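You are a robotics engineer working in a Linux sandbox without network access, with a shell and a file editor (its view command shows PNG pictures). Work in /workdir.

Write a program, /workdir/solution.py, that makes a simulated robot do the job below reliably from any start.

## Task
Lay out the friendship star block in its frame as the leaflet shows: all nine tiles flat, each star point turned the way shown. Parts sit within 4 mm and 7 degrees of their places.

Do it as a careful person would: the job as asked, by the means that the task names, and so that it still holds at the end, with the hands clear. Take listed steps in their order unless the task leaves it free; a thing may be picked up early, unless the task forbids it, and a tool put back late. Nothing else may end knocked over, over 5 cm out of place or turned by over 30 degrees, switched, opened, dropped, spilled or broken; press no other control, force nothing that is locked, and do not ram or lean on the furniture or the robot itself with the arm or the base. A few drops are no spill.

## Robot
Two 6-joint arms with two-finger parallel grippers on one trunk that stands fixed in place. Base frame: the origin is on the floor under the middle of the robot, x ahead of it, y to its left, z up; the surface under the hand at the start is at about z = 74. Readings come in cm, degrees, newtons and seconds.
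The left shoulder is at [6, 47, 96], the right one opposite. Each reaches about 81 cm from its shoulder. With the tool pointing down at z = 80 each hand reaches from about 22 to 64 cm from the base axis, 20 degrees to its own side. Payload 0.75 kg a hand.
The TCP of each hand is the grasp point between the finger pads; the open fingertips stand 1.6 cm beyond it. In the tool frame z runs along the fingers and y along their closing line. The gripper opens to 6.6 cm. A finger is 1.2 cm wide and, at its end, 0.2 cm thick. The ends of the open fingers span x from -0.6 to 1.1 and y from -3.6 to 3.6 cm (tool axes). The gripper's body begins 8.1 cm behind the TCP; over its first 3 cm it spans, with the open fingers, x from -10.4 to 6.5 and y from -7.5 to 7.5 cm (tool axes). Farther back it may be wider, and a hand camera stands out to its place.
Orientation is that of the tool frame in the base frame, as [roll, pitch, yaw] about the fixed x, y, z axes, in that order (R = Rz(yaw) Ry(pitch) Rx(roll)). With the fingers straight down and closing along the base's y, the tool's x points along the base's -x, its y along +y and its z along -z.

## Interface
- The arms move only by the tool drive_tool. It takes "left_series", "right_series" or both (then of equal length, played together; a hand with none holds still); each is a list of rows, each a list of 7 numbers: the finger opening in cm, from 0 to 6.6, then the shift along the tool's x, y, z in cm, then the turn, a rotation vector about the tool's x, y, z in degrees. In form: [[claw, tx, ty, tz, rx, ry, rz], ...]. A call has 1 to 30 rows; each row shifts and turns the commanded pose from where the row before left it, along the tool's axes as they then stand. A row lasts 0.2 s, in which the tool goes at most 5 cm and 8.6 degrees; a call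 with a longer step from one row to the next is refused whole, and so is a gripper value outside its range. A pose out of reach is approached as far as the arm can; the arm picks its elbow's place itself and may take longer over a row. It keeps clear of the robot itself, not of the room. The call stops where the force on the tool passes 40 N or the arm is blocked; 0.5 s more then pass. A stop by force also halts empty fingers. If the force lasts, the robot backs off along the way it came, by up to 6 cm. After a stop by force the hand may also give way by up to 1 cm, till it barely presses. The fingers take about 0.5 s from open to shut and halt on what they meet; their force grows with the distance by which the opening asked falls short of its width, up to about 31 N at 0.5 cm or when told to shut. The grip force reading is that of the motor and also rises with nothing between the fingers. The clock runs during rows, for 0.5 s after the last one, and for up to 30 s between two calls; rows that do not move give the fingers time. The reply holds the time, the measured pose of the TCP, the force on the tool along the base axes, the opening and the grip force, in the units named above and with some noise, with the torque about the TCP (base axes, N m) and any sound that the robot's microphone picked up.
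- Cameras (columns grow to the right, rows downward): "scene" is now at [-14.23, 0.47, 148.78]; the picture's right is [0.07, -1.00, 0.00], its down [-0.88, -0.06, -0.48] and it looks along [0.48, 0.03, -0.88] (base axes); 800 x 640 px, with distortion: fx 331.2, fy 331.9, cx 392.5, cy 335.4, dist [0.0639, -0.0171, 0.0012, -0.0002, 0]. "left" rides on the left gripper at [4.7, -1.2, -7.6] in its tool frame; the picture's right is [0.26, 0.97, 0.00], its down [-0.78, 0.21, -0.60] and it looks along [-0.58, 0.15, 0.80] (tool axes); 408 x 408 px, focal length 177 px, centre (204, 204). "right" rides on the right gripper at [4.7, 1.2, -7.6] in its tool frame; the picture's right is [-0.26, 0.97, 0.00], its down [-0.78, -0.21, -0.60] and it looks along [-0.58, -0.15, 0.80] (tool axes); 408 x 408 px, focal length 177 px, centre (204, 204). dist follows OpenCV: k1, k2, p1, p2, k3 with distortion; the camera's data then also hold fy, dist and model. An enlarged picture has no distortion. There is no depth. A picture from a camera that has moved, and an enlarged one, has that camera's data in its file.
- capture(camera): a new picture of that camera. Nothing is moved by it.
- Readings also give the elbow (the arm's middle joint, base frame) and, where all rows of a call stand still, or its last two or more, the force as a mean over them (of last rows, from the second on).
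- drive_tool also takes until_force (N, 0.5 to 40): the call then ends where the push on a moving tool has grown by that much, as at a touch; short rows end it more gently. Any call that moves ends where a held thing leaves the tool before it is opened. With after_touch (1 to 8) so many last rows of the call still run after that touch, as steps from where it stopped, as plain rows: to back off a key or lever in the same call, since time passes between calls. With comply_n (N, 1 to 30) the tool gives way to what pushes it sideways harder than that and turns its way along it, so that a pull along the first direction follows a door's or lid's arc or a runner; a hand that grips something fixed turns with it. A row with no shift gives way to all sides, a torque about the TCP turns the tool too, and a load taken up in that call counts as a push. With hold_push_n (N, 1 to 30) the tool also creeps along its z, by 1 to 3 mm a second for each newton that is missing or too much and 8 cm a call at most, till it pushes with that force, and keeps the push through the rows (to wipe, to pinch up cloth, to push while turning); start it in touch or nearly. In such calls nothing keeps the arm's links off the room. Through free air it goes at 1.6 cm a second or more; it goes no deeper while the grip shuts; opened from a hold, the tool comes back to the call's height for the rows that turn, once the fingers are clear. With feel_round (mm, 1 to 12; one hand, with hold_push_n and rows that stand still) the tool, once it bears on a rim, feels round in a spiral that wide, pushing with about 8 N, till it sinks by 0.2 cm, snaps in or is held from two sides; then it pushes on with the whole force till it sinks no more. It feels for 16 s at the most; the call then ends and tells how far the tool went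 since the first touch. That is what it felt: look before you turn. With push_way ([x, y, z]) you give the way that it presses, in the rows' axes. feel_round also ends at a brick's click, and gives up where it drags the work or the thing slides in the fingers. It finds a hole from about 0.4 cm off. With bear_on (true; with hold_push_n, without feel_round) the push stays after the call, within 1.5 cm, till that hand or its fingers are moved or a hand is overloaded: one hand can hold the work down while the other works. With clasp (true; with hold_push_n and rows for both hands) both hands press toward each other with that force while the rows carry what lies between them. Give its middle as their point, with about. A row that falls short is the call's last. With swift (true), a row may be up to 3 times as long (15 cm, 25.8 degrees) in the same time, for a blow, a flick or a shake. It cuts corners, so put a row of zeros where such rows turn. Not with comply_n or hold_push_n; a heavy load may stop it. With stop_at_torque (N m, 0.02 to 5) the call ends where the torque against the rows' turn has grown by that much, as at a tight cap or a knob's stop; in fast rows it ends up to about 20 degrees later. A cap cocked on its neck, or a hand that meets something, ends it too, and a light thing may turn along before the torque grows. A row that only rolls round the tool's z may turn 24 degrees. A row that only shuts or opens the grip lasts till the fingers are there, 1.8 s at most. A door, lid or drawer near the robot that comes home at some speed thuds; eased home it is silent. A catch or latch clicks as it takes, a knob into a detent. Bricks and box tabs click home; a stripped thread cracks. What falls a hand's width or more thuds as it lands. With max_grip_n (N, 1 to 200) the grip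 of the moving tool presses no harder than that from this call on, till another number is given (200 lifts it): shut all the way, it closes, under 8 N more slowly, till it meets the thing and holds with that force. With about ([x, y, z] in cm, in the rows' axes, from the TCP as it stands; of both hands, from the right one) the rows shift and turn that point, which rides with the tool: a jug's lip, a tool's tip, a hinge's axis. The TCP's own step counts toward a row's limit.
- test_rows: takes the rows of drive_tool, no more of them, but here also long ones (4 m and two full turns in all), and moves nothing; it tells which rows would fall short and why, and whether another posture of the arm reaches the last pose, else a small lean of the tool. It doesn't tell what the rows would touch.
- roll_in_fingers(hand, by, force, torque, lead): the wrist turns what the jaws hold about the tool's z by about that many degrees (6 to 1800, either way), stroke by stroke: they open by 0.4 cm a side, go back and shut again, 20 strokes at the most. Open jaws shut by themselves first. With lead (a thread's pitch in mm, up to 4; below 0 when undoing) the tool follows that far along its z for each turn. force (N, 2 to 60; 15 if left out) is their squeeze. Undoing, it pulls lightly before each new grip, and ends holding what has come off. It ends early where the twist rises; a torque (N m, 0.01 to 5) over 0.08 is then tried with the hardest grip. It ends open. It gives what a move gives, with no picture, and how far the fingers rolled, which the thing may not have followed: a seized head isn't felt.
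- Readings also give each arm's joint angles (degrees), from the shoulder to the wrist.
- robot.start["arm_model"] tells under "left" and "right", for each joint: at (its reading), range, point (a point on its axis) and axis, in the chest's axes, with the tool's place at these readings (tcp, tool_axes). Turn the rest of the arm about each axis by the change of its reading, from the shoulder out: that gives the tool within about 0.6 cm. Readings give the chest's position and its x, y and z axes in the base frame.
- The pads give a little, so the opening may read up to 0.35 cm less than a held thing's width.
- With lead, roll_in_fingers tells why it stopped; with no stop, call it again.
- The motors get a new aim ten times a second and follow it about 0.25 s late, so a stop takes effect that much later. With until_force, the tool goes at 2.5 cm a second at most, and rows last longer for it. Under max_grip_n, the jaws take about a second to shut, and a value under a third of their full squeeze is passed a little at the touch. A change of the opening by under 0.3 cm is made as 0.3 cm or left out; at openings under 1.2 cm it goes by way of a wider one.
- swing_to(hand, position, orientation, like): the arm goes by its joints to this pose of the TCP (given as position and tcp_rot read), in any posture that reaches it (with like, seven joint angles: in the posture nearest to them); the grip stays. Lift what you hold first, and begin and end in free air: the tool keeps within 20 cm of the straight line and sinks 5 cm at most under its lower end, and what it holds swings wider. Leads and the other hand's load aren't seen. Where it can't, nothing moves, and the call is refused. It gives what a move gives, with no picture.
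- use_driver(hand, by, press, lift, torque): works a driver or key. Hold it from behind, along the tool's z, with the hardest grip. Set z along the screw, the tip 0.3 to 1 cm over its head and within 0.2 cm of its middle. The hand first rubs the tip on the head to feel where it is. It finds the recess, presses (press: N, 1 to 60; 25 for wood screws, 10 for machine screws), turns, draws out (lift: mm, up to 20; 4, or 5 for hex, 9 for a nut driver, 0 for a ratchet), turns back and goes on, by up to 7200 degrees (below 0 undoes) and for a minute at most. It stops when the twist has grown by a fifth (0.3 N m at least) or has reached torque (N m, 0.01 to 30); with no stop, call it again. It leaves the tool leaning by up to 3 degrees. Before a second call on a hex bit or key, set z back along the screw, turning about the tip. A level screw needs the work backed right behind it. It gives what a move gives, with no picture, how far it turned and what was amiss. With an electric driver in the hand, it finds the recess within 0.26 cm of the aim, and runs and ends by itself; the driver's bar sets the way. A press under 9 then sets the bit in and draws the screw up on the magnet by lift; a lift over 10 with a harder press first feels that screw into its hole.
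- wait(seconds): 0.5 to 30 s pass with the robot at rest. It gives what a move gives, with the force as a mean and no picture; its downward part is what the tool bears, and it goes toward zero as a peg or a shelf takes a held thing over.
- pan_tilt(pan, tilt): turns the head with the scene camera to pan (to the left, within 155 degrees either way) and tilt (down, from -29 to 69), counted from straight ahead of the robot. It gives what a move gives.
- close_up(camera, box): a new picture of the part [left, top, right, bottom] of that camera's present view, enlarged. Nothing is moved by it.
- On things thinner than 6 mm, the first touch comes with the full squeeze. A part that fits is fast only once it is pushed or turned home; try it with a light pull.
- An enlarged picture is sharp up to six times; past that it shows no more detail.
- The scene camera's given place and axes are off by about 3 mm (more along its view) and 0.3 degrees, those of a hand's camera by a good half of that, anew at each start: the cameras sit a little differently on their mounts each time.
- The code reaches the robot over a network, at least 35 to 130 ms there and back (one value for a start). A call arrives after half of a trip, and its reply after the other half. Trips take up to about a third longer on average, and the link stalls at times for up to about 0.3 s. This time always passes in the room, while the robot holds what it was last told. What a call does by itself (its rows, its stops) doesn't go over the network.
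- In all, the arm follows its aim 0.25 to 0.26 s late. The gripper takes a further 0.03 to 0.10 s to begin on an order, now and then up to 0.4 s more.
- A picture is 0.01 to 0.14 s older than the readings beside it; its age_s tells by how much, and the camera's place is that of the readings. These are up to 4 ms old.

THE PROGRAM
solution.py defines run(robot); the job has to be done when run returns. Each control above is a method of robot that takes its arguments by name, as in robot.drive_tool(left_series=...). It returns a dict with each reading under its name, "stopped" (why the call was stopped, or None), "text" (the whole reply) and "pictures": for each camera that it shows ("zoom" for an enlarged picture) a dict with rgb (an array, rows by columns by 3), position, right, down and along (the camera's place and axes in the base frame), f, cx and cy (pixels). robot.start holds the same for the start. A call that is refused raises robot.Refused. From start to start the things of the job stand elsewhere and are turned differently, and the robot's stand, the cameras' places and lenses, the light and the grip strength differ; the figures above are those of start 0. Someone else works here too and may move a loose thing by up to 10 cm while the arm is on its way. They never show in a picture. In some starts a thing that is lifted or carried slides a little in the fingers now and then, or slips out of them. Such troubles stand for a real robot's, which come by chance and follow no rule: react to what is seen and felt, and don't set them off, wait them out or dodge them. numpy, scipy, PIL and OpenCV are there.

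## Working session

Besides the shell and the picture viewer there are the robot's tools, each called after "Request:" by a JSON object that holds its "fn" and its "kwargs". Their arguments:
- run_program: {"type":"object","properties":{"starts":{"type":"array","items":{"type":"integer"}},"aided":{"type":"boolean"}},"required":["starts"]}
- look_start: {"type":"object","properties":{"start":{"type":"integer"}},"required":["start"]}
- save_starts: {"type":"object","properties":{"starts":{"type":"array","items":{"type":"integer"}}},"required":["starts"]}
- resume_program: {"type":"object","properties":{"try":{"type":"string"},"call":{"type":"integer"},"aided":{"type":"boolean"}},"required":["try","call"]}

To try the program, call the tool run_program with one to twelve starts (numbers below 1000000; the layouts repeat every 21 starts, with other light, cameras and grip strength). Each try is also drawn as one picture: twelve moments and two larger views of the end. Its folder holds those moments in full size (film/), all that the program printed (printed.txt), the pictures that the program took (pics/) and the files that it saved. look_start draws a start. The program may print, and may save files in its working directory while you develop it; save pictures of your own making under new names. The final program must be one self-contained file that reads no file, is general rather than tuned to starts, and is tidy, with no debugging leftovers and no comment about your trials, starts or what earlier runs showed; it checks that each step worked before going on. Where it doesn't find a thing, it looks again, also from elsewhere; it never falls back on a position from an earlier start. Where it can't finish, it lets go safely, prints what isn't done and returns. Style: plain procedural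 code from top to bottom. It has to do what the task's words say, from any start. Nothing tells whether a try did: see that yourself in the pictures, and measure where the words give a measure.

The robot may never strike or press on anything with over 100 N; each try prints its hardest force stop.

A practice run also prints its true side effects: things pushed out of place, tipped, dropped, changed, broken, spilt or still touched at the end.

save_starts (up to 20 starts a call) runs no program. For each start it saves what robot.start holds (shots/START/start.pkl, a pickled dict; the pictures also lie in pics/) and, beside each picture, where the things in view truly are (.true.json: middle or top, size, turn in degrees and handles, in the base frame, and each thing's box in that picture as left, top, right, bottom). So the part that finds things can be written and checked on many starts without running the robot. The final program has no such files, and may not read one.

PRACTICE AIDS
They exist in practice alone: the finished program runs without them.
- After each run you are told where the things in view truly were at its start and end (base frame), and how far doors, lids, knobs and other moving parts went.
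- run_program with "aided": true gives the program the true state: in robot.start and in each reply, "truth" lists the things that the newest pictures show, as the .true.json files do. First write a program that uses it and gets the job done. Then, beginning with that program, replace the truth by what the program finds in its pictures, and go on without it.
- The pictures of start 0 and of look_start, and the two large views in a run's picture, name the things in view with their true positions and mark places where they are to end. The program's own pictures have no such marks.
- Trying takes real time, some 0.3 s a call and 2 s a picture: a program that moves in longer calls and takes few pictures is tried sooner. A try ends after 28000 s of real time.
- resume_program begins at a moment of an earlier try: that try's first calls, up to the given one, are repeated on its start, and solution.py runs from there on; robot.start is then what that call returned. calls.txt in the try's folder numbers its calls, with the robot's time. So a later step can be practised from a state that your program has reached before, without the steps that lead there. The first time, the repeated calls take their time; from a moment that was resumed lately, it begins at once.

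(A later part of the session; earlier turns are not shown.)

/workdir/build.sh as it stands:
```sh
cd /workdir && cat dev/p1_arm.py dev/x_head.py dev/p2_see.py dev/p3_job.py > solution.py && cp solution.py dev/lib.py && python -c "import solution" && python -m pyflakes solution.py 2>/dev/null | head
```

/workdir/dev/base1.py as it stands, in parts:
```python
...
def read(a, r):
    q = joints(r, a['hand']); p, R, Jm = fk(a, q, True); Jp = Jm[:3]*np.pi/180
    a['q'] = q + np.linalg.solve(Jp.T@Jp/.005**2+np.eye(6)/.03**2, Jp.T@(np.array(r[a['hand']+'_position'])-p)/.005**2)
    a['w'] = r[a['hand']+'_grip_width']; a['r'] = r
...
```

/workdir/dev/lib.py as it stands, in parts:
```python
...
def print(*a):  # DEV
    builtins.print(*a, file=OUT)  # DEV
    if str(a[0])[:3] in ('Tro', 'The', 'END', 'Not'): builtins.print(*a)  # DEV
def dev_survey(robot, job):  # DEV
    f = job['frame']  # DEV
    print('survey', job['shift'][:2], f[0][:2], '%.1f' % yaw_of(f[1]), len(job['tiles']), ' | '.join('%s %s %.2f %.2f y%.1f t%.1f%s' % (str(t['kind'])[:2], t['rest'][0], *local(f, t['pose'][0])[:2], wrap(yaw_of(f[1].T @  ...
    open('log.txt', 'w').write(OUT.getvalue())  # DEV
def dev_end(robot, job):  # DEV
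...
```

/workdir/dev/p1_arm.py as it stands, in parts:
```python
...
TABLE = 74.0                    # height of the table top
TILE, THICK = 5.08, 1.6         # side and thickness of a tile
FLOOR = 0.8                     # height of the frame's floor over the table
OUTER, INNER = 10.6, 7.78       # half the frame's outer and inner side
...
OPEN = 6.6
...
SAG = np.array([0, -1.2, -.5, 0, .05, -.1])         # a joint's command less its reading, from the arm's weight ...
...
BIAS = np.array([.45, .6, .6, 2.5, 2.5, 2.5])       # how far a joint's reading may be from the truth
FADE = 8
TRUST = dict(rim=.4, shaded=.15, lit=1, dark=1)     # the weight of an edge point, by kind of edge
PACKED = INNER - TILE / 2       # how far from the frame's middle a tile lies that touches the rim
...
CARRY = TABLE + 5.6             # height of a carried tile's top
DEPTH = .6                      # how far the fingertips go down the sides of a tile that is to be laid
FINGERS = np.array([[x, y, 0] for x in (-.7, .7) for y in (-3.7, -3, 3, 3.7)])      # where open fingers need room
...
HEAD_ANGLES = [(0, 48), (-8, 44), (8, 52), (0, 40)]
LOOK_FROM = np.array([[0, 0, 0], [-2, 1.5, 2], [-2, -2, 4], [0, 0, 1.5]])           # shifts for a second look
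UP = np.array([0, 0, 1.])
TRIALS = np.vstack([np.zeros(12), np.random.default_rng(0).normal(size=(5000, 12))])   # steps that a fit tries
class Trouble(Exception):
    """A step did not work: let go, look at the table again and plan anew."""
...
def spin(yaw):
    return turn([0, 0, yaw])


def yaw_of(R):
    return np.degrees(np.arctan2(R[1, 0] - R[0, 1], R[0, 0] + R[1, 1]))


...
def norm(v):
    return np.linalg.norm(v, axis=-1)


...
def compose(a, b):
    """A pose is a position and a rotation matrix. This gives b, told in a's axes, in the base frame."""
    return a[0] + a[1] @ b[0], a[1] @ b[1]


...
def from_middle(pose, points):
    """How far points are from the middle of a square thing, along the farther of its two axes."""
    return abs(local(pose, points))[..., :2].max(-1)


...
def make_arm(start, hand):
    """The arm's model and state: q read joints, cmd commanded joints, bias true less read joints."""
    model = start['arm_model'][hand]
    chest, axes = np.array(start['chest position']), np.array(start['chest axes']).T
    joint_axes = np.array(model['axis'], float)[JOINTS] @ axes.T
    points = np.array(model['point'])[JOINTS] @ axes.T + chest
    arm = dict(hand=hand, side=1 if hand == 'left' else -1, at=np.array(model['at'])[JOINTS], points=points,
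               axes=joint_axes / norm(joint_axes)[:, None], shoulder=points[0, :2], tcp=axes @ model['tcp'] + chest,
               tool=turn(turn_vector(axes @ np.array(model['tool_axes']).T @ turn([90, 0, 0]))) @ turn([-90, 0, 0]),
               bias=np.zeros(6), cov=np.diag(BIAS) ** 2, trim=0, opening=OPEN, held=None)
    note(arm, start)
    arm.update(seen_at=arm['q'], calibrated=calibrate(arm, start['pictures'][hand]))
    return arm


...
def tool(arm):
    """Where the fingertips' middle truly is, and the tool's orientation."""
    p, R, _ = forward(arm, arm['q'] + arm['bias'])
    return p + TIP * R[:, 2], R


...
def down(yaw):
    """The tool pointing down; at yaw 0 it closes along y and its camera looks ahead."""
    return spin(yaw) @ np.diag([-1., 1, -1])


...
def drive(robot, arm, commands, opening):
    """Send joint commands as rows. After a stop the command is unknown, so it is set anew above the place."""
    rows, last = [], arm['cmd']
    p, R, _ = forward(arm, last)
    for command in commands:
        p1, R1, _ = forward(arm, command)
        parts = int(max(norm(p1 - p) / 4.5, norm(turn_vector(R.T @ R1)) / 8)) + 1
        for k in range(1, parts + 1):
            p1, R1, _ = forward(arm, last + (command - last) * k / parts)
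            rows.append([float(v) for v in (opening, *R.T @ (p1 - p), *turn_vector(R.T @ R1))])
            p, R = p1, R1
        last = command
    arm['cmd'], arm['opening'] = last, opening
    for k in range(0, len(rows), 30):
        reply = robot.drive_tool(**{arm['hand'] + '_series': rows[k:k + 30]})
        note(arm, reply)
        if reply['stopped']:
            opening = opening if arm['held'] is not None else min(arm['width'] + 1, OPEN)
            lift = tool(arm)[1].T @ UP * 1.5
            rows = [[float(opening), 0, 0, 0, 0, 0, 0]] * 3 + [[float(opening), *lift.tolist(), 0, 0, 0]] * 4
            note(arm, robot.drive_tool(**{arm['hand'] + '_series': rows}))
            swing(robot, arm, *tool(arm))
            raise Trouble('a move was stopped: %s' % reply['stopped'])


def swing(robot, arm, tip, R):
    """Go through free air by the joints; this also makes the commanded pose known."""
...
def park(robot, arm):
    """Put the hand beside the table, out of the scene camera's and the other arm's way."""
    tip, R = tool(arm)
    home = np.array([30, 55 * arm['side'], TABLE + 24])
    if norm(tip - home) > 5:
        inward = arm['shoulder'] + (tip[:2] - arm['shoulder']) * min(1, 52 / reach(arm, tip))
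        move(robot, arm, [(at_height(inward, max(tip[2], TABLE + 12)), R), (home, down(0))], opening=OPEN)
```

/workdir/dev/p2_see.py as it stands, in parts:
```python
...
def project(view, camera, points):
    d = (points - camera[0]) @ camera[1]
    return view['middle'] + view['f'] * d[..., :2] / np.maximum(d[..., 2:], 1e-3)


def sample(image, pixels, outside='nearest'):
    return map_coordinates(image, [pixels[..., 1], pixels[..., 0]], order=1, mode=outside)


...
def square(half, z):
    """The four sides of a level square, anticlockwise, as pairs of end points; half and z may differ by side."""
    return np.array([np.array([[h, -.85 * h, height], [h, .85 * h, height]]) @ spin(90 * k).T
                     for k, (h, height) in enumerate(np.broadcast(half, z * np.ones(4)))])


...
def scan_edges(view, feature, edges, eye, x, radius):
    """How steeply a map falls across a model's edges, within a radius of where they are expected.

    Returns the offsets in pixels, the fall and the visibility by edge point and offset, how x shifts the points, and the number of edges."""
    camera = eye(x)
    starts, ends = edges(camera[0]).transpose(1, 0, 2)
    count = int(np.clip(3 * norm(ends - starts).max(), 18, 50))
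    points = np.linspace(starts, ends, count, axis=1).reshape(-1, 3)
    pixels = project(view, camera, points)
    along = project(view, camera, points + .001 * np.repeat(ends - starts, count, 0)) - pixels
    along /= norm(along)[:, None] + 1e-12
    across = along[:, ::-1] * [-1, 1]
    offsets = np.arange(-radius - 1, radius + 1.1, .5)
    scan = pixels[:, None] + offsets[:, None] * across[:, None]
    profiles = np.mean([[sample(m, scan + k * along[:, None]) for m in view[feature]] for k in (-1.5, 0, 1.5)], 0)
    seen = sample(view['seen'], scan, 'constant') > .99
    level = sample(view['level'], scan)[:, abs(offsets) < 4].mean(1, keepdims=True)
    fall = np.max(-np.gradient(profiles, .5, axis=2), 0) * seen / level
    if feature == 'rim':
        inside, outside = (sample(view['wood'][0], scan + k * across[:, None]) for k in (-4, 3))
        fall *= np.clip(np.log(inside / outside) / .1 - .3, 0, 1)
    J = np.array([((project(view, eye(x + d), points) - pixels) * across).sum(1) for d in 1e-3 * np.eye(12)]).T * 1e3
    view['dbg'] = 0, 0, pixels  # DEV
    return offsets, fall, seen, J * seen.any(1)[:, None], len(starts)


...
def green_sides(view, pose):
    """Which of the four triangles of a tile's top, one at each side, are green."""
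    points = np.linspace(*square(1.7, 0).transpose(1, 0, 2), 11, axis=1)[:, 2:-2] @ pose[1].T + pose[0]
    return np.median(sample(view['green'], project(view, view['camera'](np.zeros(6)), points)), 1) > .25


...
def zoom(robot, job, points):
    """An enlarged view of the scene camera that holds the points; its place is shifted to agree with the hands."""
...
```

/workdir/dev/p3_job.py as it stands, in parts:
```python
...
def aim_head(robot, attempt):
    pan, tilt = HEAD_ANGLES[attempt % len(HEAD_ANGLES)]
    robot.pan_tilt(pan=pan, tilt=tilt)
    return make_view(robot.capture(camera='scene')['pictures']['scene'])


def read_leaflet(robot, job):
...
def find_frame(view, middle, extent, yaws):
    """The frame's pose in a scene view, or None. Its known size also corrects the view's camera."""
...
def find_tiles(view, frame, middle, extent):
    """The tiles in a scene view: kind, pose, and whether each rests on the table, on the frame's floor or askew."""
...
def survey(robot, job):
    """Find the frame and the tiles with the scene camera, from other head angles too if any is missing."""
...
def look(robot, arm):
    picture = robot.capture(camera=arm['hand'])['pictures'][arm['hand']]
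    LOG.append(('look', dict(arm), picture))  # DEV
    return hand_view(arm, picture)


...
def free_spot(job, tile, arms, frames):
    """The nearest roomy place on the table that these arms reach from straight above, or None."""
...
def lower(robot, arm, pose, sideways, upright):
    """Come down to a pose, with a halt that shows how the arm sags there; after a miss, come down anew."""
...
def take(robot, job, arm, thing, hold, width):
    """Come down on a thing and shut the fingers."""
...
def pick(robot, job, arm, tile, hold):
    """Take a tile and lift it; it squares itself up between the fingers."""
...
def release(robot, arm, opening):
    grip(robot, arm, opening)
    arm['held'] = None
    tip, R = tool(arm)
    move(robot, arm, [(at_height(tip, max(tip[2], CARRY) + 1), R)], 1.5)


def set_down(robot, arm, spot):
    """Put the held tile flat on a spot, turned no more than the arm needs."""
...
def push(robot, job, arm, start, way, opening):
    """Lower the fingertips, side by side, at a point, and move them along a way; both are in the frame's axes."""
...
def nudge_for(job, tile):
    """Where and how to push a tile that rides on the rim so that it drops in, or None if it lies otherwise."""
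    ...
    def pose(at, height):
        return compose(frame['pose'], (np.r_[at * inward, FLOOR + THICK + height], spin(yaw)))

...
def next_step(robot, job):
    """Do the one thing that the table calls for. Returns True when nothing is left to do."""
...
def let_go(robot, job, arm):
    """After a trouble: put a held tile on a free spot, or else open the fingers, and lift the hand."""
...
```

```bash
cd /workdir && head -c 28000 dev/p3_job.py
```

```text
# ---------------------------------------------------------------- finding things

def aim_head(robot, attempt):
    pan, tilt = HEAD_ANGLES[attempt % len(HEAD_ANGLES)]
    robot.pan_tilt(pan=pan, tilt=tilt)
    return make_view(robot.capture(camera='scene')['pictures']['scene'])


def read_leaflet(robot, job):
    for attempt in range(len(HEAD_ANGLES)):
        job['scene'] = aim_head(robot, attempt)
        twist = star_twist(zoom(robot, job, [[72, 32, TABLE], [72, -42, TABLE], [90, 0, TABLE + 24]]))
        if twist:
            return twist
    raise Trouble('the star on the leaflet is not seen')


def find_frame(view, middle, extent, yaws):
    """The frame's pose in a scene view, or None. Its known size also corrects the view's camera."""
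    for _, (p, R) in find_squares(view, 'wood', at_height(middle, TABLE + 1), extent, OUTER, yaws):
        pose, x, _, shares = fit(view, 'rim', lambda eye: rim_edges(eye)[:4], (at_height(p, TABLE), R),
                                 [.4, .4, .01, .01, .01, 1.5])
        if shares.mean() > .5:
            camera = view['camera'](x)
            view['camera'] = lambda x: camera
            return pose


def find_tiles(view, frame, middle, extent):
    """The tiles in a scene view: kind, pose, and whether each rests on the table, on the frame's floor or askew."""
    tiles, camera = [], view['camera'](np.zeros(6))
    eye = camera[0]
    for score, pose in find_squares(view, 'lit', middle, extent, TILE / 2 - .1, range(-45, 45, 5), 11):
        if score < .7:
            break
        (p, R), _, _, shares = fit(view, 'lit', top_edges, pose, [.25, .25, .01, 7, 7, 3], .02 * (pose[0] - eye))
        if shares.mean() < .6:
            continue
        tile, tilt = name_tile(view, (p, R)), tilt_of(R)
        tile['light'] = np.median(sample(view['lit'][0], project(view, camera, square(1.5, 0) @ R.T + p)))
        heights = TABLE + THICK + np.array([0, FLOOR, TILE / 2 * np.sin(np.radians(tilt)) + FLOOR / 2])
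        on_table, on_floor, askew = eye + (p - eye) * (heights[:, None] - eye[2]) / (p[2] - eye[2])
        level = spin(yaw_of(tile['pose'][1]))
        if tilt < 8 and from_middle(frame, on_table) > OUTER + 2:
            tile.update(rest='table', pose=(on_table, level))
        elif tilt < 3.3 and from_middle(frame, on_floor) < PACKED + .25:
            tile.update(rest='floor', pose=(on_floor, level))
        else:
            tile.update(rest='askew', pose=(askew, tile['pose'][1]))
        tile['dbg'] = score, shares, tilt, turn_vector(R @ spin(-yaw_of(R))), p[2]  # DEV
        tiles.append(tile)
    return tiles


def survey(robot, job):
    """Find the frame and the tiles with the scene camera, from other head angles too if any is missing."""
    for attempt in range(len(HEAD_ANGLES)):
        if attempt:
            job['scene'] = aim_head(robot, attempt)
        wide = zoom(robot, job, [[x, y, TABLE] for x in (22, 80) for y in (-60, 60)])
        frame = find_frame(wide, (50, 0), (24, 36), job['yaw'] + np.arange(-45, 45, 3))
        if frame is None:
            continue
        job['yaw'] = yaw_of(frame[1])
        tiles = find_tiles(wide, frame, np.array([50, 0, TABLE + THICK]), (28, 58))
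        if len(tiles) != 9 or any(from_middle(frame, t['pose'][0]) < OUTER + 2 for t in tiles):
            near = zoom(robot, job, square(17, 0).reshape(-1, 3) + frame[0])
            closer = find_frame(near, frame[0], (1, 1), [job['yaw']])
            if closer is None:
                continue
            frame = closer
            inside = find_tiles(near, frame, frame[0] + (FLOOR + THICK) * UP, (13, 13))
            inside = [t for t in inside if t['light'] > .72 * max(u['light'] for u in inside)]
            tiles = inside + [t for t in tiles if from_middle(frame, t['pose'][0]) > OUTER
                              and all(norm(t['pose'][0] - u['pose'][0]) > 3 for u in inside)]
        job.update(frame=frame, tiles=tiles)
        kinds = [t['kind'] for t in tiles]
        dev_survey(robot, job)  # DEV
        if [kinds.count(k) for k in ('centre', 'point', 'corner')] == [1, 4, 4] or any(t['rest'] == 'askew' for t in tiles):
            return
    raise Trouble('the frame and nine tiles are not all seen')


def look(robot, arm):
    picture = robot.capture(camera=arm['hand'])['pictures'][arm['hand']]
    LOG.append(('look', dict(arm), picture))  # DEV
    return hand_view(arm, picture)


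def see(arm, view, thing, ways=min):
    """Correct a thing's pose, and the arm's bias with it, from a hand camera's view. Tells whether it was there.

    The frame has to show edges that run both ways, or with ways=max at least one way."""
    LOG.append(('see', dict(thing)))  # DEV
    if thing['kind'] == 'frame':
        for tile in thing['tiles']:
            hide_tile(view, view['camera'](np.zeros(6)), tile['pose'], 2.9)
        pose, x, cov, shares = fit(view, 'rim', rim_edges, thing['pose'], [.8, .8, .01, .01, .01, 1.2])
        there = ways(shares[0::2].max(), shares[1::2].max()) > .65
    else:
        spread = [.9, .9, .5, 3, 3, 2] if thing['rest'] == 'askew' else [.9, .9, .01, .01, .01, 1.5]
        pose, x, cov, shares = fit(view, 'shaded', tile_edges, thing['pose'], spread)
        there = shares[:4].mean() > .65 and np.sort(shares[:4])[1] > .55
    print('   see', thing['kind'], there, shares, pose[0] - thing['pose'][0], '%.1f' % yaw_of(pose[1] @ thing['pose'][1].T), 'bias', arm['bias'] + x)  # DEV
    if there:
        thing['pose'], arm['bias'], arm['cov'] = pose, arm['bias'] + x, cov
    return there


def see_held(arm, view):
    """Correct the pose of the tile in the fingers, where it may have slid, and mask it in the view."""
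    camera = arm['mount'][0] - TIP * UP, arm['mount'][1]
    pose, _, _, shares = fit(dict(view, camera=lambda x: camera), 'shaded', tile_edges, arm['held'],
                             [.3, .05, .2, .3, 1, .3])
    print('   held', shares, pose[0], pose[0] - arm['held'][0], turn_vector(pose[1] @ arm['held'][1].T), arm['width'])  # DEV
    there = shares.mean() > .55
    if there:
        arm['held'] = pose
    hide_tile(view, camera, arm['held'], 2.55)
    return there


def frame_of(job):
    return dict(kind='frame', pose=job['frame'], tiles=job['tiles'])


# ---------------------------------------------------------------- choosing grips and places

def ground(job, points, without=None, margin=.3):
    """The height of whatever lies under each point."""
    away = from_middle(job['frame'], points)
    z = TABLE + np.select([away < INNER - margin, away < OUTER + margin], [FLOOR, RIM])
    for tile in job['tiles']:
        if tile is not without:
            p, R = tile['pose']
            top = p[2] - (points - p)[:, :2] @ R[:2, 2] / R[2, 2]
            z = np.where(from_middle(tile['pose'], np.c_[points[:, :2], top]) < TILE / 2 + margin, np.maximum(z, top), z)
    return z


def reachable(arm, pose):
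    q = joints_for(arm, *pose)
    p, R, _ = forward(arm, q + arm['bias'])
    return norm(p + TIP * R[:, 2] - pose[0]) < .05 and q[1] < 66.5 and q[4] > 16 and abs(q[5]) < 165


def grips(arm, job, thing, handles, depth, styles):
    """Possible grips as (cost, pose of the fingertips on the thing), the best first.

    A handle is a pose on the thing's top across whose y the fingers can close."""
    found = []
    for handle in handles:
        place = compose(thing['pose'], handle)
        under = ground(job, FINGERS @ place[1].T + place[0], thing)
        room = ((FINGERS @ place[1].T + place[0])[:, 2] - under).min() - .1
        off = wrap(bearing(arm, place[0]) - yaw_of(place[1]))
        for cost, lean, back, skew, cant in styles:
            deep = min(room, 1.25 if lean else depth)
            if deep < .35 or lean and abs(off) > 60:
                continue
            R = spin(np.clip(off, -skew, skew)) @ turn([cant * np.sign(off), 0, 0]) @ turn([0, -lean, 0]) @ down(0)
            rise = np.sin(np.radians(lean)) + 3.4 * np.sin(np.radians(cant))
            pose = compose(handle, (np.array([.25 - back, 0, rise - deep]), R))
            if reachable(arm, compose(thing['pose'], pose)):
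                found.append((cost + abs(off) / 200 + 10 * max(depth - room, 0) + .3 * (room < 1) + norm(handle[0][:2]) / 4, pose))
                break
    return sorted(found, key=lambda grip: grip[0])


def tile_handles():
    return [(spin(90 * k) @ [x, 0, 0], spin(90 * k)) for k in range(4) for x in (0, -1.2, 1.2)]


def rim_handles():
    return [(spin(90 * k) @ [x, (OUTER + INNER) / 2, RIM], spin(90 * k + flip))
            for k in range(4) for x in (-6, -3, 0, 3, 6) for flip in (0, 180)]


def gap_to_frames(frames, points):
    """The distance of each point from the nearest of these frames."""
    return np.min([norm(np.maximum(abs(local(f, points))[..., :2] - OUTER, 0)) for f in frames], 0)


def free_spot(job, tile, arms, frames):
    """The nearest roomy place on the table that these arms reach from straight above, or None."""
    spots = np.mgrid[27:62, -56:57, 0:1].reshape(3, -1).T + (TABLE + THICK) * UP
    room = gap_to_frames(frames, spots) - 4.6
    for other in job['tiles']:
        if other is not tile:
            room = np.minimum(room, norm((spots - other['pose'][0])[:, :2]) - 7.8)
    for arm in arms:
        room = np.where((reach(arm, spots) < REACH - 1.5) & (reach(arm, spots) > 28), room, -1)
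    cost = np.where(room > 0, norm(spots - tile['pose'][0]) - 8 * np.minimum(room, 2.5), np.inf)
    return spots[cost.argmin()] if room.max() > 0 else None


def workable(arm, frame, slack):
    """Whether the arm reaches all places in the frame, and the place where tiles change hands is clear of it."""
    corners = (PACKED * np.array([[1, 1, 0], [1, -1, 0], [-1, 1, 0], [-1, -1, 0]])) @ frame[1].T + frame[0]
    handover = np.array([28, -4 * arm['side'], TABLE])
    return (reach(arm, corners).max() < REACH - 1.5 + slack and gap_to_frames([frame], handover) > 6.5 - slack
            and frame[0][0] > 36 - 2 * slack)


def frame_path(job, arm):
    """Poses along a short way for the frame to a workable place, and the tiles that are in this way."""
    p, R = job['frame']
    yaw = yaw_of(R)
    best = np.inf, None, None
    for x in range(36, 56):
        for y in range(8, 28):
            goal = np.array([x, y * arm['side'], TABLE])
            if workable(arm, (goal, spin(np.clip(yaw, -15, 15))), 0):
                path = [(p + (goal - p) * k, spin(yaw + (np.clip(yaw, -15, 15) - yaw) * k)) for k in np.linspace(0, 1, 7)]
                blocking = [t for t in job['tiles'] if t['rest'] == 'table' and gap_to_frames(path[1:], t['pose'][0]) < 4]
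                cost = norm(goal - p) + 2 * len(blocking)
                if cost < best[0]:
                    best = cost, path, blocking
    return best[1:]


# ---------------------------------------------------------------- handling

def raised(pose, by):
    return pose[0] + by * UP, pose[1]


def lower(robot, arm, pose, sideways, upright):
    """Come down to a pose, with a halt that shows how the arm sags there; after a miss, come down anew."""
    aim = pose[0]
    for attempt in range(4):
        if attempt:
            move(robot, arm, [(aim + 2.2 * UP, pose[1])], 1.5)
        else:
            move(robot, arm, [(aim + 1.8 * UP, pose[1])], .8)
            arm['trim'] -= .8 * np.clip(tool(arm)[0][2] - aim[2] - 1.8, -.4, .4)
        move(robot, arm, [(aim, pose[1])], .8)
        miss = tool(arm)[0] - pose[0]
        print('   lower', attempt, miss, 'trim %.2f' % arm['trim'])  # DEV
        if norm(miss[:2]) < sideways and abs(miss[2]) < upright * (1 + attempt / 4):
            return
        if attempt and miss[2] > .4:
            break
        aim = aim - np.clip(.7 * miss, -.4, .4) * [1, 1, 0]
        arm['trim'] -= .8 * np.clip(miss[2], -.3, .3)
    arm['trim'] = 0
    raise Trouble('the hand does not come down where it should')


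def approach(robot, job, arm, thing, hold, height, opening):
    """Bring the fingertips over a pose on a thing and look at the thing, from other places too if it isn't seen."""
    seen, before = False, thing['pose'][0]
    for shift in LOOK_FROM:
        p, R = raised(compose(thing['pose'], hold), height)
        move(robot, arm, [(p + (0 if seen else spin(bearing(arm, p)) @ shift), R)], opening=opening)
        seen = see(arm, look(robot, arm), thing) or seen
        (p, R), (tip, now) = compose(thing['pose'], hold), tool(arm)
        if seen and norm((p - tip)[:2]) < 1.2 and norm(turn_vector(now.T @ R)) < 3:
            break
    if not seen:
        raise Trouble('the %s is not where it was seen' % thing['kind'])
    job['shift'] = job['shift'] + np.clip(.5 * (thing['pose'][0] - before), -.6, .6) * [1, 1, 0]
    return p, R


def take(robot, job, arm, thing, hold, width):
    """Come down on a thing and shut the fingers."""
    pose = approach(robot, job, arm, thing, hold, 4.5, OPEN)
    move(robot, arm, [raised(pose, 3.2)], 1)
    lower(robot, arm, pose, .4, .12)
    grip(robot, arm, 0)
    print('   grip', arm['width'], tool(arm)[0] - pose[0])  # DEV
    if abs(arm['width'] - width) > .35:
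        raise Trouble('the fingers missed the %s' % thing['kind'])


def pick(robot, job, arm, tile, hold):
    """Take a tile and lift it; it squares itself up between the fingers."""
    take(robot, job, arm, tile, hold, TILE - .1)
    p, R = relative(tool(arm), tile['pose'])
    across = R[:, abs(R[1]).argmax()]
    arm['held'] = p * [1, 0, 1], turn(np.degrees(np.cross(across, [0, np.sign(across[1]), 0]))) @ R
    carry(robot, arm, [(at_height(tile['pose'][0], CARRY), compose(tool(arm), arm['held'])[1])], 1.5)


def holding(arm, pose):
    """The pose of the fingertips that gives the held tile this pose."""
    return compose(pose, relative(arm['held'], (np.zeros(3), np.eye(3))))


def carry(robot, arm, poses, step=3):
    move(robot, arm, [holding(arm, pose) for pose in poses], step)
    if abs(arm['width'] - TILE) > .45:
        raise Trouble('the tile has left the fingers')


def release(robot, arm, opening):
    grip(robot, arm, opening)
    arm['held'] = None
    tip, R = tool(arm)
    move(robot, arm, [(at_height(tip, max(tip[2], CARRY) + 1), R)], 1.5)


def set_down(robot, arm, spot):
    """Put the held tile flat on a spot, turned no more than the arm needs."""
    tip, R = tool(arm)
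    now = compose((tip, R), arm['held'])
    yaw = yaw_of(now[1]) + bearing(arm, spot) - bearing(arm, tip)
    for extra in sorted(range(-180, 180, 15), key=abs):
        pose = spot, spin(yaw + extra)
        if reachable(arm, holding(arm, pose)) and reachable(arm, holding(arm, raised(pose, 3))):
            break
    else:
        raise Trouble('the free spot is out of reach')
    carry(robot, arm, [(at_height(now[0], CARRY), now[1]), (at_height(spot, CARRY), pose[1])])
    carry(robot, arm, [raised(pose, -.1)], .8)
    release(robot, arm, OPEN)


def shift_tile(robot, job, tile, frames, spot=None):
    """Move a tile with the nearer arm to a spot, or else to any free one clear of these frames."""
    for arm in sorted(job['arms'], key=lambda a: reach(a, tile['pose'][0]) - 8 * (a is job['arm'] and spot is None and reach(a, tile['pose'][0]) < REACH)):
        options = grips(arm, job, tile, tile_handles(), 1, STYLES)
        goal = free_spot(job, tile, [arm], frames) if spot is None else spot
        if options and goal is not None:
            print('shift', arm['hand'], tile['kind'], tile['pose'][0], 'to', goal, 'cost %.1f' % options[0][0])  # DEV
            pick(robot, job, arm, tile, options[0][1])
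            return set_down(robot, arm, goal)
    raise Trouble('a %s tile cannot be gripped' % tile['kind'])


def pull_frame(robot, job, arm, path):
    """Pinch the frame's rim and slide it along the path."""
    frame = frame_of(job)
    for _, hold in grips(arm, job, frame, rim_handles(), .68, STYLES[:-3]):
        if all(reachable(arm, compose(pose, hold)) for pose in path):
            break
    else:
        raise Trouble("the frame's rim cannot be gripped")
    print('pull', job['frame'][0], path[-1][0], hold[0])  # DEV
    stood = job['frame'][0] - job['shift']
    take(robot, job, arm, frame, hold, OUTER - INNER)
    if job['home'] is None:
        job['home'] = stood
    move(robot, arm, [compose(path[-1], relative(frame['pose'], tool(arm)))], .7)
    release(robot, arm, arm['width'] + 1.5)


def push(robot, job, arm, start, way, opening):
    """Lower the fingertips, side by side, at a point, and move them along a way; both are in the frame's axes."""
    frame = frame_of(job)
    outward = spin(bearing(arm, frame['pose'][0] + frame['pose'][1] @ start) - job['yaw'])
    for lean in range(0, 30, 4):
        R = turn(outward @ [0, -lean, 0]) @ down(np.degrees(np.arctan2(way[1], way[0])))
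        tip = start + UP * np.sin(np.radians(lean)) * (1 + opening / 3)
        if all(reachable(arm, compose(frame['pose'], (p, R))) for p in (tip, tip + way)):
            break
    else:
        raise Trouble('the place to push at is out of reach')
    lower(robot, arm, approach(robot, job, arm, frame, (tip, R), 6, opening), .5, .15)
    move(robot, arm, [compose(frame['pose'], (tip + way, R))], .4)
    print('   pushed', local(frame['pose'], tool(arm)[0]) - tip - way)  # DEV
    tip = local(frame['pose'], tool(arm)[0]) - .8 * way / norm(way)
    move(robot, arm, [compose(frame['pose'], (tip + up * UP, R)) for up in (.3, 6)], 1)


def push_frame_back(robot, job, arm):
    """Push the frame at the middle of one side toward where it stood."""
    way = local(job['frame'], job['home'] + job['shift'])
    axis = 1 if abs(way[1]) > 2 else 0
    ahead = np.eye(3)[axis] * np.sign(way[axis])
    print('push back', way, axis)  # DEV
    push(robot, job, arm, .6 * UP - ahead * (OUTER + 1.8), ahead * (min(abs(way[axis]) - .5, 10) + 1.6), OPEN)


def nudge_for(job, tile):
    """Where and how to push a tile that rides on the rim so that it drops in, or None if it lies otherwise."""
    p, R = relative(job['frame'], tile['pose'])
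    axis = np.argmax(-R[:2, 2] * np.sign(p[:2]) * (abs(p[:2]) > PACKED - .6))
    ahead = -np.eye(3)[axis] * np.sign(p[axis])
    if R[:, 2] @ ahead > .04 and PACKED - .6 < abs(p[axis]) < PACKED + 2.5 and abs(wrap(yaw_of(R), 90)) < 12:
        return at_height(p - ahead * (TILE / 2 + 1.7), RIM + .35), ahead * (abs(p[axis]) - PACKED + 2.1)


# ---------------------------------------------------------------- laying the block

def make_slots(arm, twist):
    """The nine places in the leaflet's order, far row first, each row from the arm's side on."""
    return [dict(index=np.array([i, j]), at=TILE * np.array([1 - i, (1 - j) * arm['side'], 0]),
                 kind=('centre', 'point', 'corner')[(i != 1) + (j != 1)],
                 yaw=90 * round(np.arctan2((1 - j) * arm['side'], 1 - i) / np.pi * 2) + 135 * twist - 45)
            for i in range(3) for j in range(3)]


def belongs(frame, tile, slot, within):
    p, R = relative(frame, tile['pose'])
    return (tile['kind'] == slot['kind'] and abs(p - slot['at'])[:2].max() < within
            and abs(wrap(yaw_of(R) - slot['yaw'], 360 if slot['kind'] == 'point' else 90)) < 12)


def choose_grip(arm, job, tile, slot):
    """A shallow grip from straight above and the tile's yaw in the frame, such that the wrist reaches both."""
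    options = []
    for cost, hold in grips(arm, job, tile, tile_handles()[::3], DEPTH, STYLES[:1]):
        for yaw in [slot['yaw']] if slot['kind'] == 'point' else range(0, 360, 90):
            there = compose(compose(job['frame'], (slot['at'] + 3 * UP, spin(yaw))), hold)
            if reachable(arm, there):
                options.append((cost + abs(wrap(yaw_of(there[1] @ down(0)) - job['yaw'])) / 90, hold, yaw))
    return min(options, key=lambda option: option[0])[1:] if options else None


def lay(robot, job, arm, tile, slot, slots, hold, yaw):
    """Lay a tile: come down clear of its neighbours, slide it against them just over the rim, and let it in.

    Places here count toward the far side and toward the arm's side; heights are those over the frame's floor."""
    inward = np.array([1, arm['side']])
    snug = PACKED - TILE * slot['index']
    aim = snug + np.array([-.35, .1, .35])[slot['index']]
    high, low = np.minimum(aim + .55 * (slot['index'] == 0), snug), np.full(2, -np.inf)
    closing, hemmed = abs(spin(yaw) @ hold[1])[:2, 1].argmax(), False
    for other in slots:
        apart = other['index'] - slot['index']
        if other['tile'] is not None and abs(apart).max() == 1:
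            at = local(job['frame'], other['tile']['pose'][0])[:2] * inward
            high = np.where(apart == -1, np.minimum(high, at - TILE), high)
            low = np.where((apart == 1) & (apart[::-1] == 0), at + TILE, low)
            hemmed |= apart[1 - closing] == 0
    entry = np.maximum(high - .6, (high + low) / 2)
    frame = frame_of(job)

    def pose(at, height):
        return compose(frame['pose'], (np.r_[at * inward, FLOOR + THICK + height], spin(yaw)))

    def check(ways):
        view = look(robot, arm)
        return see_held(arm, view) and see(arm, view, frame, ways)

    print('lay', slot['index'], tile['kind'], tile['pose'][0], 'entry', entry - snug, hemmed)  # DEV
    frame['tiles'] = [t for t in job['tiles'] if t is not tile]
    pick(robot, job, arm, tile, hold)
    for shift in LOOK_FROM:
        carry(robot, arm, [pose(np.minimum(entry, [0, 9]) * .7 + shift[:2], 5.5 + shift[2])])
        if check(min):
            break
    else:
        raise Trouble('the frame or the held tile is not seen as expected')
    for attempt in range(3):
        depth = -arm['held'][0][2]
        clear = max(depth + .25, .92)
        carry(robot, arm, [pose(entry, 3.8)], 1.5)
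        lower(robot, arm, holding(arm, pose(entry, clear + .15)), .3, .12)
        carry(robot, arm, [pose(aim, clear), pose(aim, depth + .12 if hemmed else max(depth - .7, 0))], .25)
        if not check(max):
            raise Trouble('the frame or the held tile is not seen as expected')
        p = local(frame['pose'], compose(tool(arm), arm['held'])[0])
        off = p[:2] * inward - snug
        print('   slid', off, 'height %.2f depth %.2f' % (p[2] - FLOOR - THICK, depth), 'tilt', turn_vector(relative(pose(aim, 0), compose(tool(arm), arm['held']))[1]))  # DEV
        short, over = off < np.where(slot['index'] == 2, -.4, -.8), (off > .1) & (slot['index'] == 0)
        if not (short | over).any():
            return release(robot, arm, TILE + .6)
        aim = aim + .25 * short - .25 * over
        carry(robot, arm, [pose(entry, clear + .3)], .5)
    raise Trouble('the tile does not slide into its place')


def next_step(robot, job):
    """Do the one thing that the table calls for. Returns True when nothing is left to do."""
    frame, tiles = job['frame'], job['tiles']
    if not any(t['rest'] == 'floor' for t in tiles) or job['arm'] is None:
        job['arm'] = min(job['arms'], key=lambda a: reach(a, frame[0]))
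    arm = job['arm']
    slots = make_slots(arm, job['twist'])
    for slot in slots:
        slot['tile'] = next((t for t in tiles if t['rest'] == 'floor' and belongs(frame, t, slot, 1.6)), None)
    empty = [slot for slot in slots if slot['tile'] is None]
    loose = [t for t in tiles if all(t is not slot['tile'] for slot in slots)]
    job['laid'] = 9 - len(empty)
    if not empty:
        if job['home'] is None or norm(frame[0] - job['home'] - job['shift']) < 3:
            return True
        return push_frame_back(robot, job, arm)
    for tile in loose:
        if tile['rest'] == 'askew' and job['nudges'] < 3 and nudge_for(job, tile):
            job['nudges'] += 1
            print('nudge', *nudge_for(job, tile))  # DEV
            return push(robot, job, arm, *nudge_for(job, tile), 2.5)
    job['nudges'] = 0
    if not workable(arm, frame, 1.2):
        path, blocking = frame_path(job, arm)
        if blocking:
            return shift_tile(robot, job, blocking[0], path)
        return pull_frame(robot, job, arm, path)
    for tile in loose:
        if tile['rest'] != 'table' or min(reach(a, tile['pose'][0]) for a in job['arms']) > REACH:
            return shift_tile(robot, job, tile, [frame])
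    fitting = sorted((t for t in loose if t['kind'] == empty[0]['kind']), key=lambda t: reach(arm, t['pose'][0]))
    near = [t for t in fitting if reach(arm, t['pose'][0]) <= REACH]
    for tile in reversed(near):
        choice = choose_grip(arm, job, tile, empty[0])
        if choice:
            return lay(robot, job, arm, tile, empty[0], slots, *choice)
    if near:
        return shift_tile(robot, job, near[0], [frame])
    spot = free_spot(job, fitting[0], job['arms'], [frame])
    if spot is not None:
        return shift_tile(robot, job, fitting[0], [frame], spot)
    handover = np.array([28, -4 * arm['side'], TABLE]), np.eye(3)
    blocking = min((t for t in loose if t is not fitting[0]), key=lambda t: norm(t['pose'][0] - handover[0]))
    return shift_tile(robot, job, blocking, [frame, handover])


def let_go(robot, job, arm):
    """After a trouble: put a held tile on a free spot, or else open the fingers, and lift the hand."""
    if arm['held'] is not None and abs(arm['width'] - TILE) < .45:
        spot = free_spot(job, dict(pose=compose(tool(arm), arm['held'])), [arm], [job['frame']])
        set_down(robot, arm, spot)
    elif tool(arm)[0][2] < CARRY or arm['held'] is not None:
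        release(robot, arm, min(arm['width'] + 1, OPEN))


def run(robot):
    job = dict(arms=[make_arm(robot.start, hand) for hand in ('left', 'right')], arm=None, home=None, yaw=0, laid=0,
               shift=np.zeros(3), nudges=0)
    for arm in job['arms']:
        swing(robot, arm, np.array([30, 55 * arm['side'], TABLE + 24]), down(0))
    job['twist'] = read_leaflet(robot, job)
    troubles = 0
    for step in range(70):
        try:
            for arm in job['arms']:
                let_go(robot, job, arm)
                park(robot, arm)
            survey(robot, job)
            if next_step(robot, job):
                print('The block is laid.')
                break
        except Trouble as trouble:
            print('Trouble:', trouble)
            troubles += 1
            if troubles > 5:
                break
    for arm in job['arms']:
        let_go(robot, job, arm)
        park(robot, arm)
    dev_end(robot, job)  # DEV
```

```bash
cd /workdir && tail -c +28001 dev/p3_job.py
```

```text
(no output)
```

```bash
cd /workdir && python - <<'EOF'
import re
def sub(path, old, new):
    s = open(path).read()
    assert s.count(old) == 1, (path, old, s.count(old))
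    open(path, 'w').write(s.replace(old, new))
p1, p2, p3 = 'dev/p1_arm.py', 'dev/p2_see.py', 'dev/p3_job.py'
sub(p1, "FADE = 8\n", "FADE = 8                        # the higher, the longer a learnt bias of the joints is kept\n")
sub(p1, "DEPTH = .6  ", "DEPTH = .55 ")
sub(p1, """            swing(robot, arm, *tool(arm))
""", """            arm['cmd'] = arm['q'] + SAG
            swing(robot, arm, *tool(arm))
""")
sub(p2, """    points = np.linspace(*square(1.7, 0).transpose(1, 0, 2), 11, axis=1)[:, 2:-2] @ pose[1].T + pose[0]
    return np.median(sample(view['green'], project(view, view['camera'](np.zeros(6)), points)), 1) > .25
""", """    patch = np.array([[x, x * y, 0] for x in np.linspace(1, 2, 7) for y in np.linspace(-.55, .55, 9)])
    points = np.array([patch @ spin(90 * k).T for k in range(4)]) @ pose[1].T + pose[0]
    return np.median(sample(view['green'], project(view, view['camera'](np.zeros(6)), points)), 1) > .2
""")
sub(p2, """    Returns the offsets in pixels, the fall and the visibility by edge point and offset, how x shifts the points, and the number of edges.\"\"\"
""", """    Returns the offsets in pixels, the fall and the visibility by edge point and offset, how x shifts the points,
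    and the number of edges.\"\"\"
""")
sub(p3, "def find_tiles(view, frame, middle, extent):", "def find_tiles(view, frame, middle, extent, least):")
sub(p3, "if score < .7:", "if score < least:")
s = open(p3).read()
a, b = s.index("def survey("), s.index("def look(")
s = s[:a] + '''def survey(robot, job):
    """Find the frame and the tiles with the scene camera, from other head angles too if any is missing."""
    for attempt in range(len(HEAD_ANGLES)):
        if attempt:
            job['scene'] = aim_head(robot, attempt)
        wide = zoom(robot, job, [[x, y, TABLE] for x in (22, 80) for y in (-60, 60)])
        rough = find_frame(wide, (50, 0), (24, 36), job['yaw'] + np.arange(-45, 45, 3))
        if rough is None:
            continue
        near = zoom(robot, job, square(17, 0).reshape(-1, 3) + rough[0])
        frame = find_frame(near, rough[0], (1, 1), [yaw_of(rough[1])])
        if frame is None:
            continue
        tiles = find_tiles(wide, frame, np.array([50, 0, TABLE + THICK]), (28, 58), .7)
        inside = find_tiles(near, frame, frame[0] + (FLOOR + THICK) * UP, (13, 13), .55)
        light = max([t['light'] for t in tiles + inside], default=0)
        inside = [t for t in inside if t['light'] > .72 * light and from_middle(frame, t['pose'][0]) < OUTER + 2]
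        tiles = inside + [t for t in tiles if from_middle(frame, t['pose'][0]) > OUTER
                          and all(norm(t['pose'][0] - u['pose'][0]) > 3 for u in inside)]
        job.update(frame=frame, yaw=yaw_of(frame[1]), tiles=tiles[:9])
        kinds = [t['kind'] for t in job['tiles']]
        dev_survey(robot, job)  # DEV
        if [kinds.count(k) for k in ('centre', 'point', 'corner')] == [1, 4, 4]:
            return
        if attempt and any(t['rest'] == 'askew' and t['kind'] for t in job['tiles']):
            return
    raise Trouble('the frame and nine tiles are not all seen')


''' + s[b:]
open(p3, 'w').write(s)
sub(p3, "ahead * (min(abs(way[axis]) - .5, 10) + 1.6), OPEN)", "ahead * (min(abs(way[axis]), 11) + 2.3), OPEN)")
EOF
sh build.sh; cat dev/ov.py; ls runs | tail -5; grep -v "see \|held " runs/012_start3/log.txt | cut -c1-220 | head -40
```

```text
import sys, pickle, cv2, numpy as np
sys.path.insert(0,'dev')
import importlib, subprocess
subprocess.run('cat dev/p1_arm.py dev/x_head.py dev/p2_see.py dev/p3_job.py > dev/lib.py',shell=True)
import lib
from lib import *
from builtins import print
from sheet import sheet
def load(run):
    L=pickle.load(open('runs/%s/log.pkl'%run,'rb'))
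    for e in L:
        for p in e:
            if isinstance(p,dict) and 'rgb' in p and p['rgb'].ndim<3: p['rgb']=cv2.imdecode(p['rgb'],1)
    return L
def looks(L):
    out=[]
    for i,e in enumerate(L):
        if e[0]=='look' and i+1<len(L) and L[i+1][0]=='see': out.append((e[1],e[2],L[i+1][1]))
    return out
def draw(im,view,cam,segs,pose,col,s=2):
    for a,b in segs:
        P=np.linspace(a,b,30)@pose[1].T+pose[0]
        for u,v in project(view,cam,P):
            if abs(u)<3000 and abs(v)<3000: cv2.circle(im,(int((u+.5)*s),int((v+.5)*s)),1,col,-1)
def up(pic,s=2):
    return cv2.resize(pic['rgb'],None,fx=s,fy=s,interpolation=cv2.INTER_CUBIC)
010_start9
011_start0
011_start3
012_start0
012_start3
calibrated left [ 4.77 -1.18 -7.63] [1.   1.   0.83 1.  ] [-0.15 -0.05  0.47  0.01] 6.6
calibrated right [ 4.88  1.25 -7.69] [0.61 1.   1.   1.  ] [ 0.65  0.04 -0.17 -0.06] 6.6
star {1: np.float64(0.9719473390621222), -1: np.float64(0.8568114188346624)}
survey [0. 0.] [47.95 -4.27] 0.6 9 
shift right point [ 37.24 -24.87  75.6 ] to [ 43.  -31.   75.6] cost 0.1
   lower 0 [ 0.   -0.12  0.09] trim 0.00
   grip 4.97 [ 0.03 -0.12  0.  ]
survey [ 0.03 -0.24] [47.97 -4.52] 0.7 9 
pull [47.97 -4.52 74.  ] [ 41. -13.  74.] [ 0.25 -9.19  0.92]
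   lower 0 [-0.09  0.01 -0.09] trim -0.07
   grip 2.83 [-0.01  0.05 -0.08]
survey [ 0.14 -0.27] [ 41.31 -12.66] 0.4 9 
shift left corner [65.29 27.91 75.6 ] to [60.  33.  75.6] cost 0.6
   lower 0 [-0.32  0.11 -0.09] trim 0.17
   grip 4.99 [-0.13  0.14 -0.08]
survey [ 0.06 -0.15] [ 41.21 -12.55] 0.4 9 
lay [0 0] corner [ 60.74 -28.01  75.6 ] entry [-0.6 -0.6] False
   lower 0 [-0.12 -0.02 -0.04] trim 0.09
   grip 4.97 [-0.16 -0.04 -0.23]
   lower 0 [-0.06 -0.03  0.01] trim 0.07
   slid [-0.16 -0.54] height 0.43 depth 0.90 tilt [0.69 0.37 0.48]
survey [ 0.24 -0.17] [ 41.39 -12.53] 0.5 9 co f 5.09 -4.73 y0.7 t0.7
lay [0 1] point [ 53.17 -33.95  75.6 ] entry [-0.6  -1.11] True
   lower 0 [-0.08  0.05 -0.06] trim 0.06
   grip 4.97 [-0.13 -0.   -0.18]
   lower 0 [-0.02 -0.02  0.01] trim 0.12
   slid [-0.45 -0.04] height 0.87 depth 0.78 tilt [-0.6  -0.25  0.25]
survey [ 0.41 -0.18] [ 41.56 -12.57] 0.4 9 co f 5.08 -5.20 y0.5 t1.2 | po f 4.70 -0.04 y0.3 t0.8
lay [0 2] corner [ 34.64 -36.01  75.6 ] entry [-0.6  -0.72] True
   lower 0 [0.15 0.03 0.03] trim -0.04
   grip 4.97 [ 0.12 -0.   -0.01]
   lower 0 [-0.07 -0.08 -0.33] trim -0.02
   lower 1 [0.05 0.02 0.01] trim 0.22
   slid [-0.48 -0.06] height 0.95 depth 0.65 tilt [ 0.41 -0.34  0.6 ]
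survey [ 0.48 -0.26] [ 41.62 -12.64] 0.4 9 co f 5.03 -5.20 y0.8 t1.7 | po f 4.56 -0.09 y0.7 t1.2 s0.93 1.00 | co f 4.64 5.11 y0.3 t1.0
lay [1 0] point [ 43.44 -31.03  75.6 ] entry [-1.28 -0.6 ] False
   lower 0 [0.01 0.09 0.02] trim 0.01
   grip 4.97 [ 0.01  0.03 -0.06]
   lower 0 [ 0.04 -0.07 -0.09] trim 0.06
   slid [-0.11 -0.51] height 0.15 depth 0.69 tilt [-0.15  0.13 -0.03]
```

```bash
cd /workdir && python - <<'EOF'
def sub(path, old, new):
    s = open(path).read()
    assert s.count(old) == 1, (path, old, s.count(old))
    open(path, 'w').write(s.replace(old, new))
p1, p2, p3 = 'dev/p1_arm.py', 'dev/p2_see.py', 'dev/p3_job.py'
sub(p3, "def take(robot, job, arm, thing, hold, width):", "def take(robot, job, arm, thing, hold, width, upright):")
sub(p3, "lower(robot, arm, pose, .4, .12)", "lower(robot, arm, pose, .4, upright)")
sub(p3, "def pick(robot, job, arm, tile, hold):", "def pick(robot, job, arm, tile, hold, upright):")
sub(p3, "take(robot, job, arm, tile, hold, TILE - .1)", "take(robot, job, arm, tile, hold, TILE - .1, upright)")
sub(p3, "pick(robot, job, arm, tile, options[0][1])", "pick(robot, job, arm, tile, options[0][1], .25)")
sub(p3, "pick(robot, job, arm, tile, hold)\n", "pick(robot, job, arm, tile, hold, .12)\n")
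sub(p3, "take(robot, job, arm, frame, hold, OUTER - INNER)", "take(robot, job, arm, frame, hold, OUTER - INNER, .15)")
sub(p3, "def push(robot, job, arm, start, way, opening):", "def push(robot, job, arm, start, way, opening, upright):")
sub(p3, "(tip, R), 6, opening), .5, .15)", "(tip, R), 6, opening), .5, upright)")
sub(p3, "+ 2.3), OPEN)", "+ 2.3), OPEN, .3)")
sub(p3, "*nudge_for(job, tile), 2.5)", "*nudge_for(job, tile), 2.5, .15)")
s = open(p3).read()
a = s.index("def let_go(")
s = s[:a] + '''def let_go(robot, job, arm):
    """After a trouble: put a held tile on a free spot, or else open the fingers, and lift the hand."""
    if arm['held'] is not None and abs(arm['width'] - TILE) < .45:
        spot = free_spot(job, dict(pose=compose(tool(arm), arm['held'])), [arm], [job['frame']])
        set_down(robot, arm, arm['taken_at'] if spot is None else spot)
    elif tool(arm)[0][2] < CARRY or arm['held'] is not None:
        release(robot, arm, min(arm['width'] + 1, OPEN))


def run(robot):
    job = dict(arms=[make_arm(robot.start, hand) for hand in ('left', 'right')], arm=None, twist=None, home=None,
               yaw=0, shift=np.zeros(3), laid=0, nudges=0)
    done, troubles = False, 0
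    for _ in range(STEPS):
        try:
            for arm in job['arms']:
                let_go(robot, job, arm)
                park(robot, arm)
            job['twist'] = job['twist'] or read_leaflet(robot, job)
            survey(robot, job)
            done = next_step(robot, job)
        except (Trouble, robot.Refused) as trouble:
            print('Trouble:', trouble)
            troubles += 1
        if done or troubles > TROUBLES:
            break
    for arm in job['arms']:
        try:
            let_go(robot, job, arm)
            park(robot, arm)
        except (Trouble, robot.Refused) as trouble:
            print('The %s hand is not parked: %s' % (arm['hand'], trouble))
    if done:
        print('The block is laid: all nine tiles lie flat in the frame as the leaflet shows.')
    elif job['laid'] == 9:
        print('Not done: the block is laid, but the frame is not back where it stood.')
    else:
        print('Not done: %d of the nine tiles are not in their places.' % (9 - job['laid']))
    dev_end(robot, job)  # DEV
'''
open(p3, 'w').write(s)
sub(p3, """    arm['held'] = p * [1, 0, 1], turn""", """    arm['taken_at'] = tile['pose'][0]
    arm['held'] = p * [1, 0, 1], turn""")
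sub(p1, "UP = np.array", "STEPS, TROUBLES = 90, 12        # the program gives up after so many steps, or so many failed ones\nUP = np.array")
sub(p1, "trim=0, opening=OPEN, held=None)", "cmd=None, trim=0, opening=OPEN, held=None)")
sub(p1, """    if norm(tip - home) > 5:
""", """    if arm['cmd'] is None:
        swing(robot, arm, home, down(0))
    elif norm(tip - home) > 5:
""")
EOF
sh build.sh
```

```text
(no output)
```

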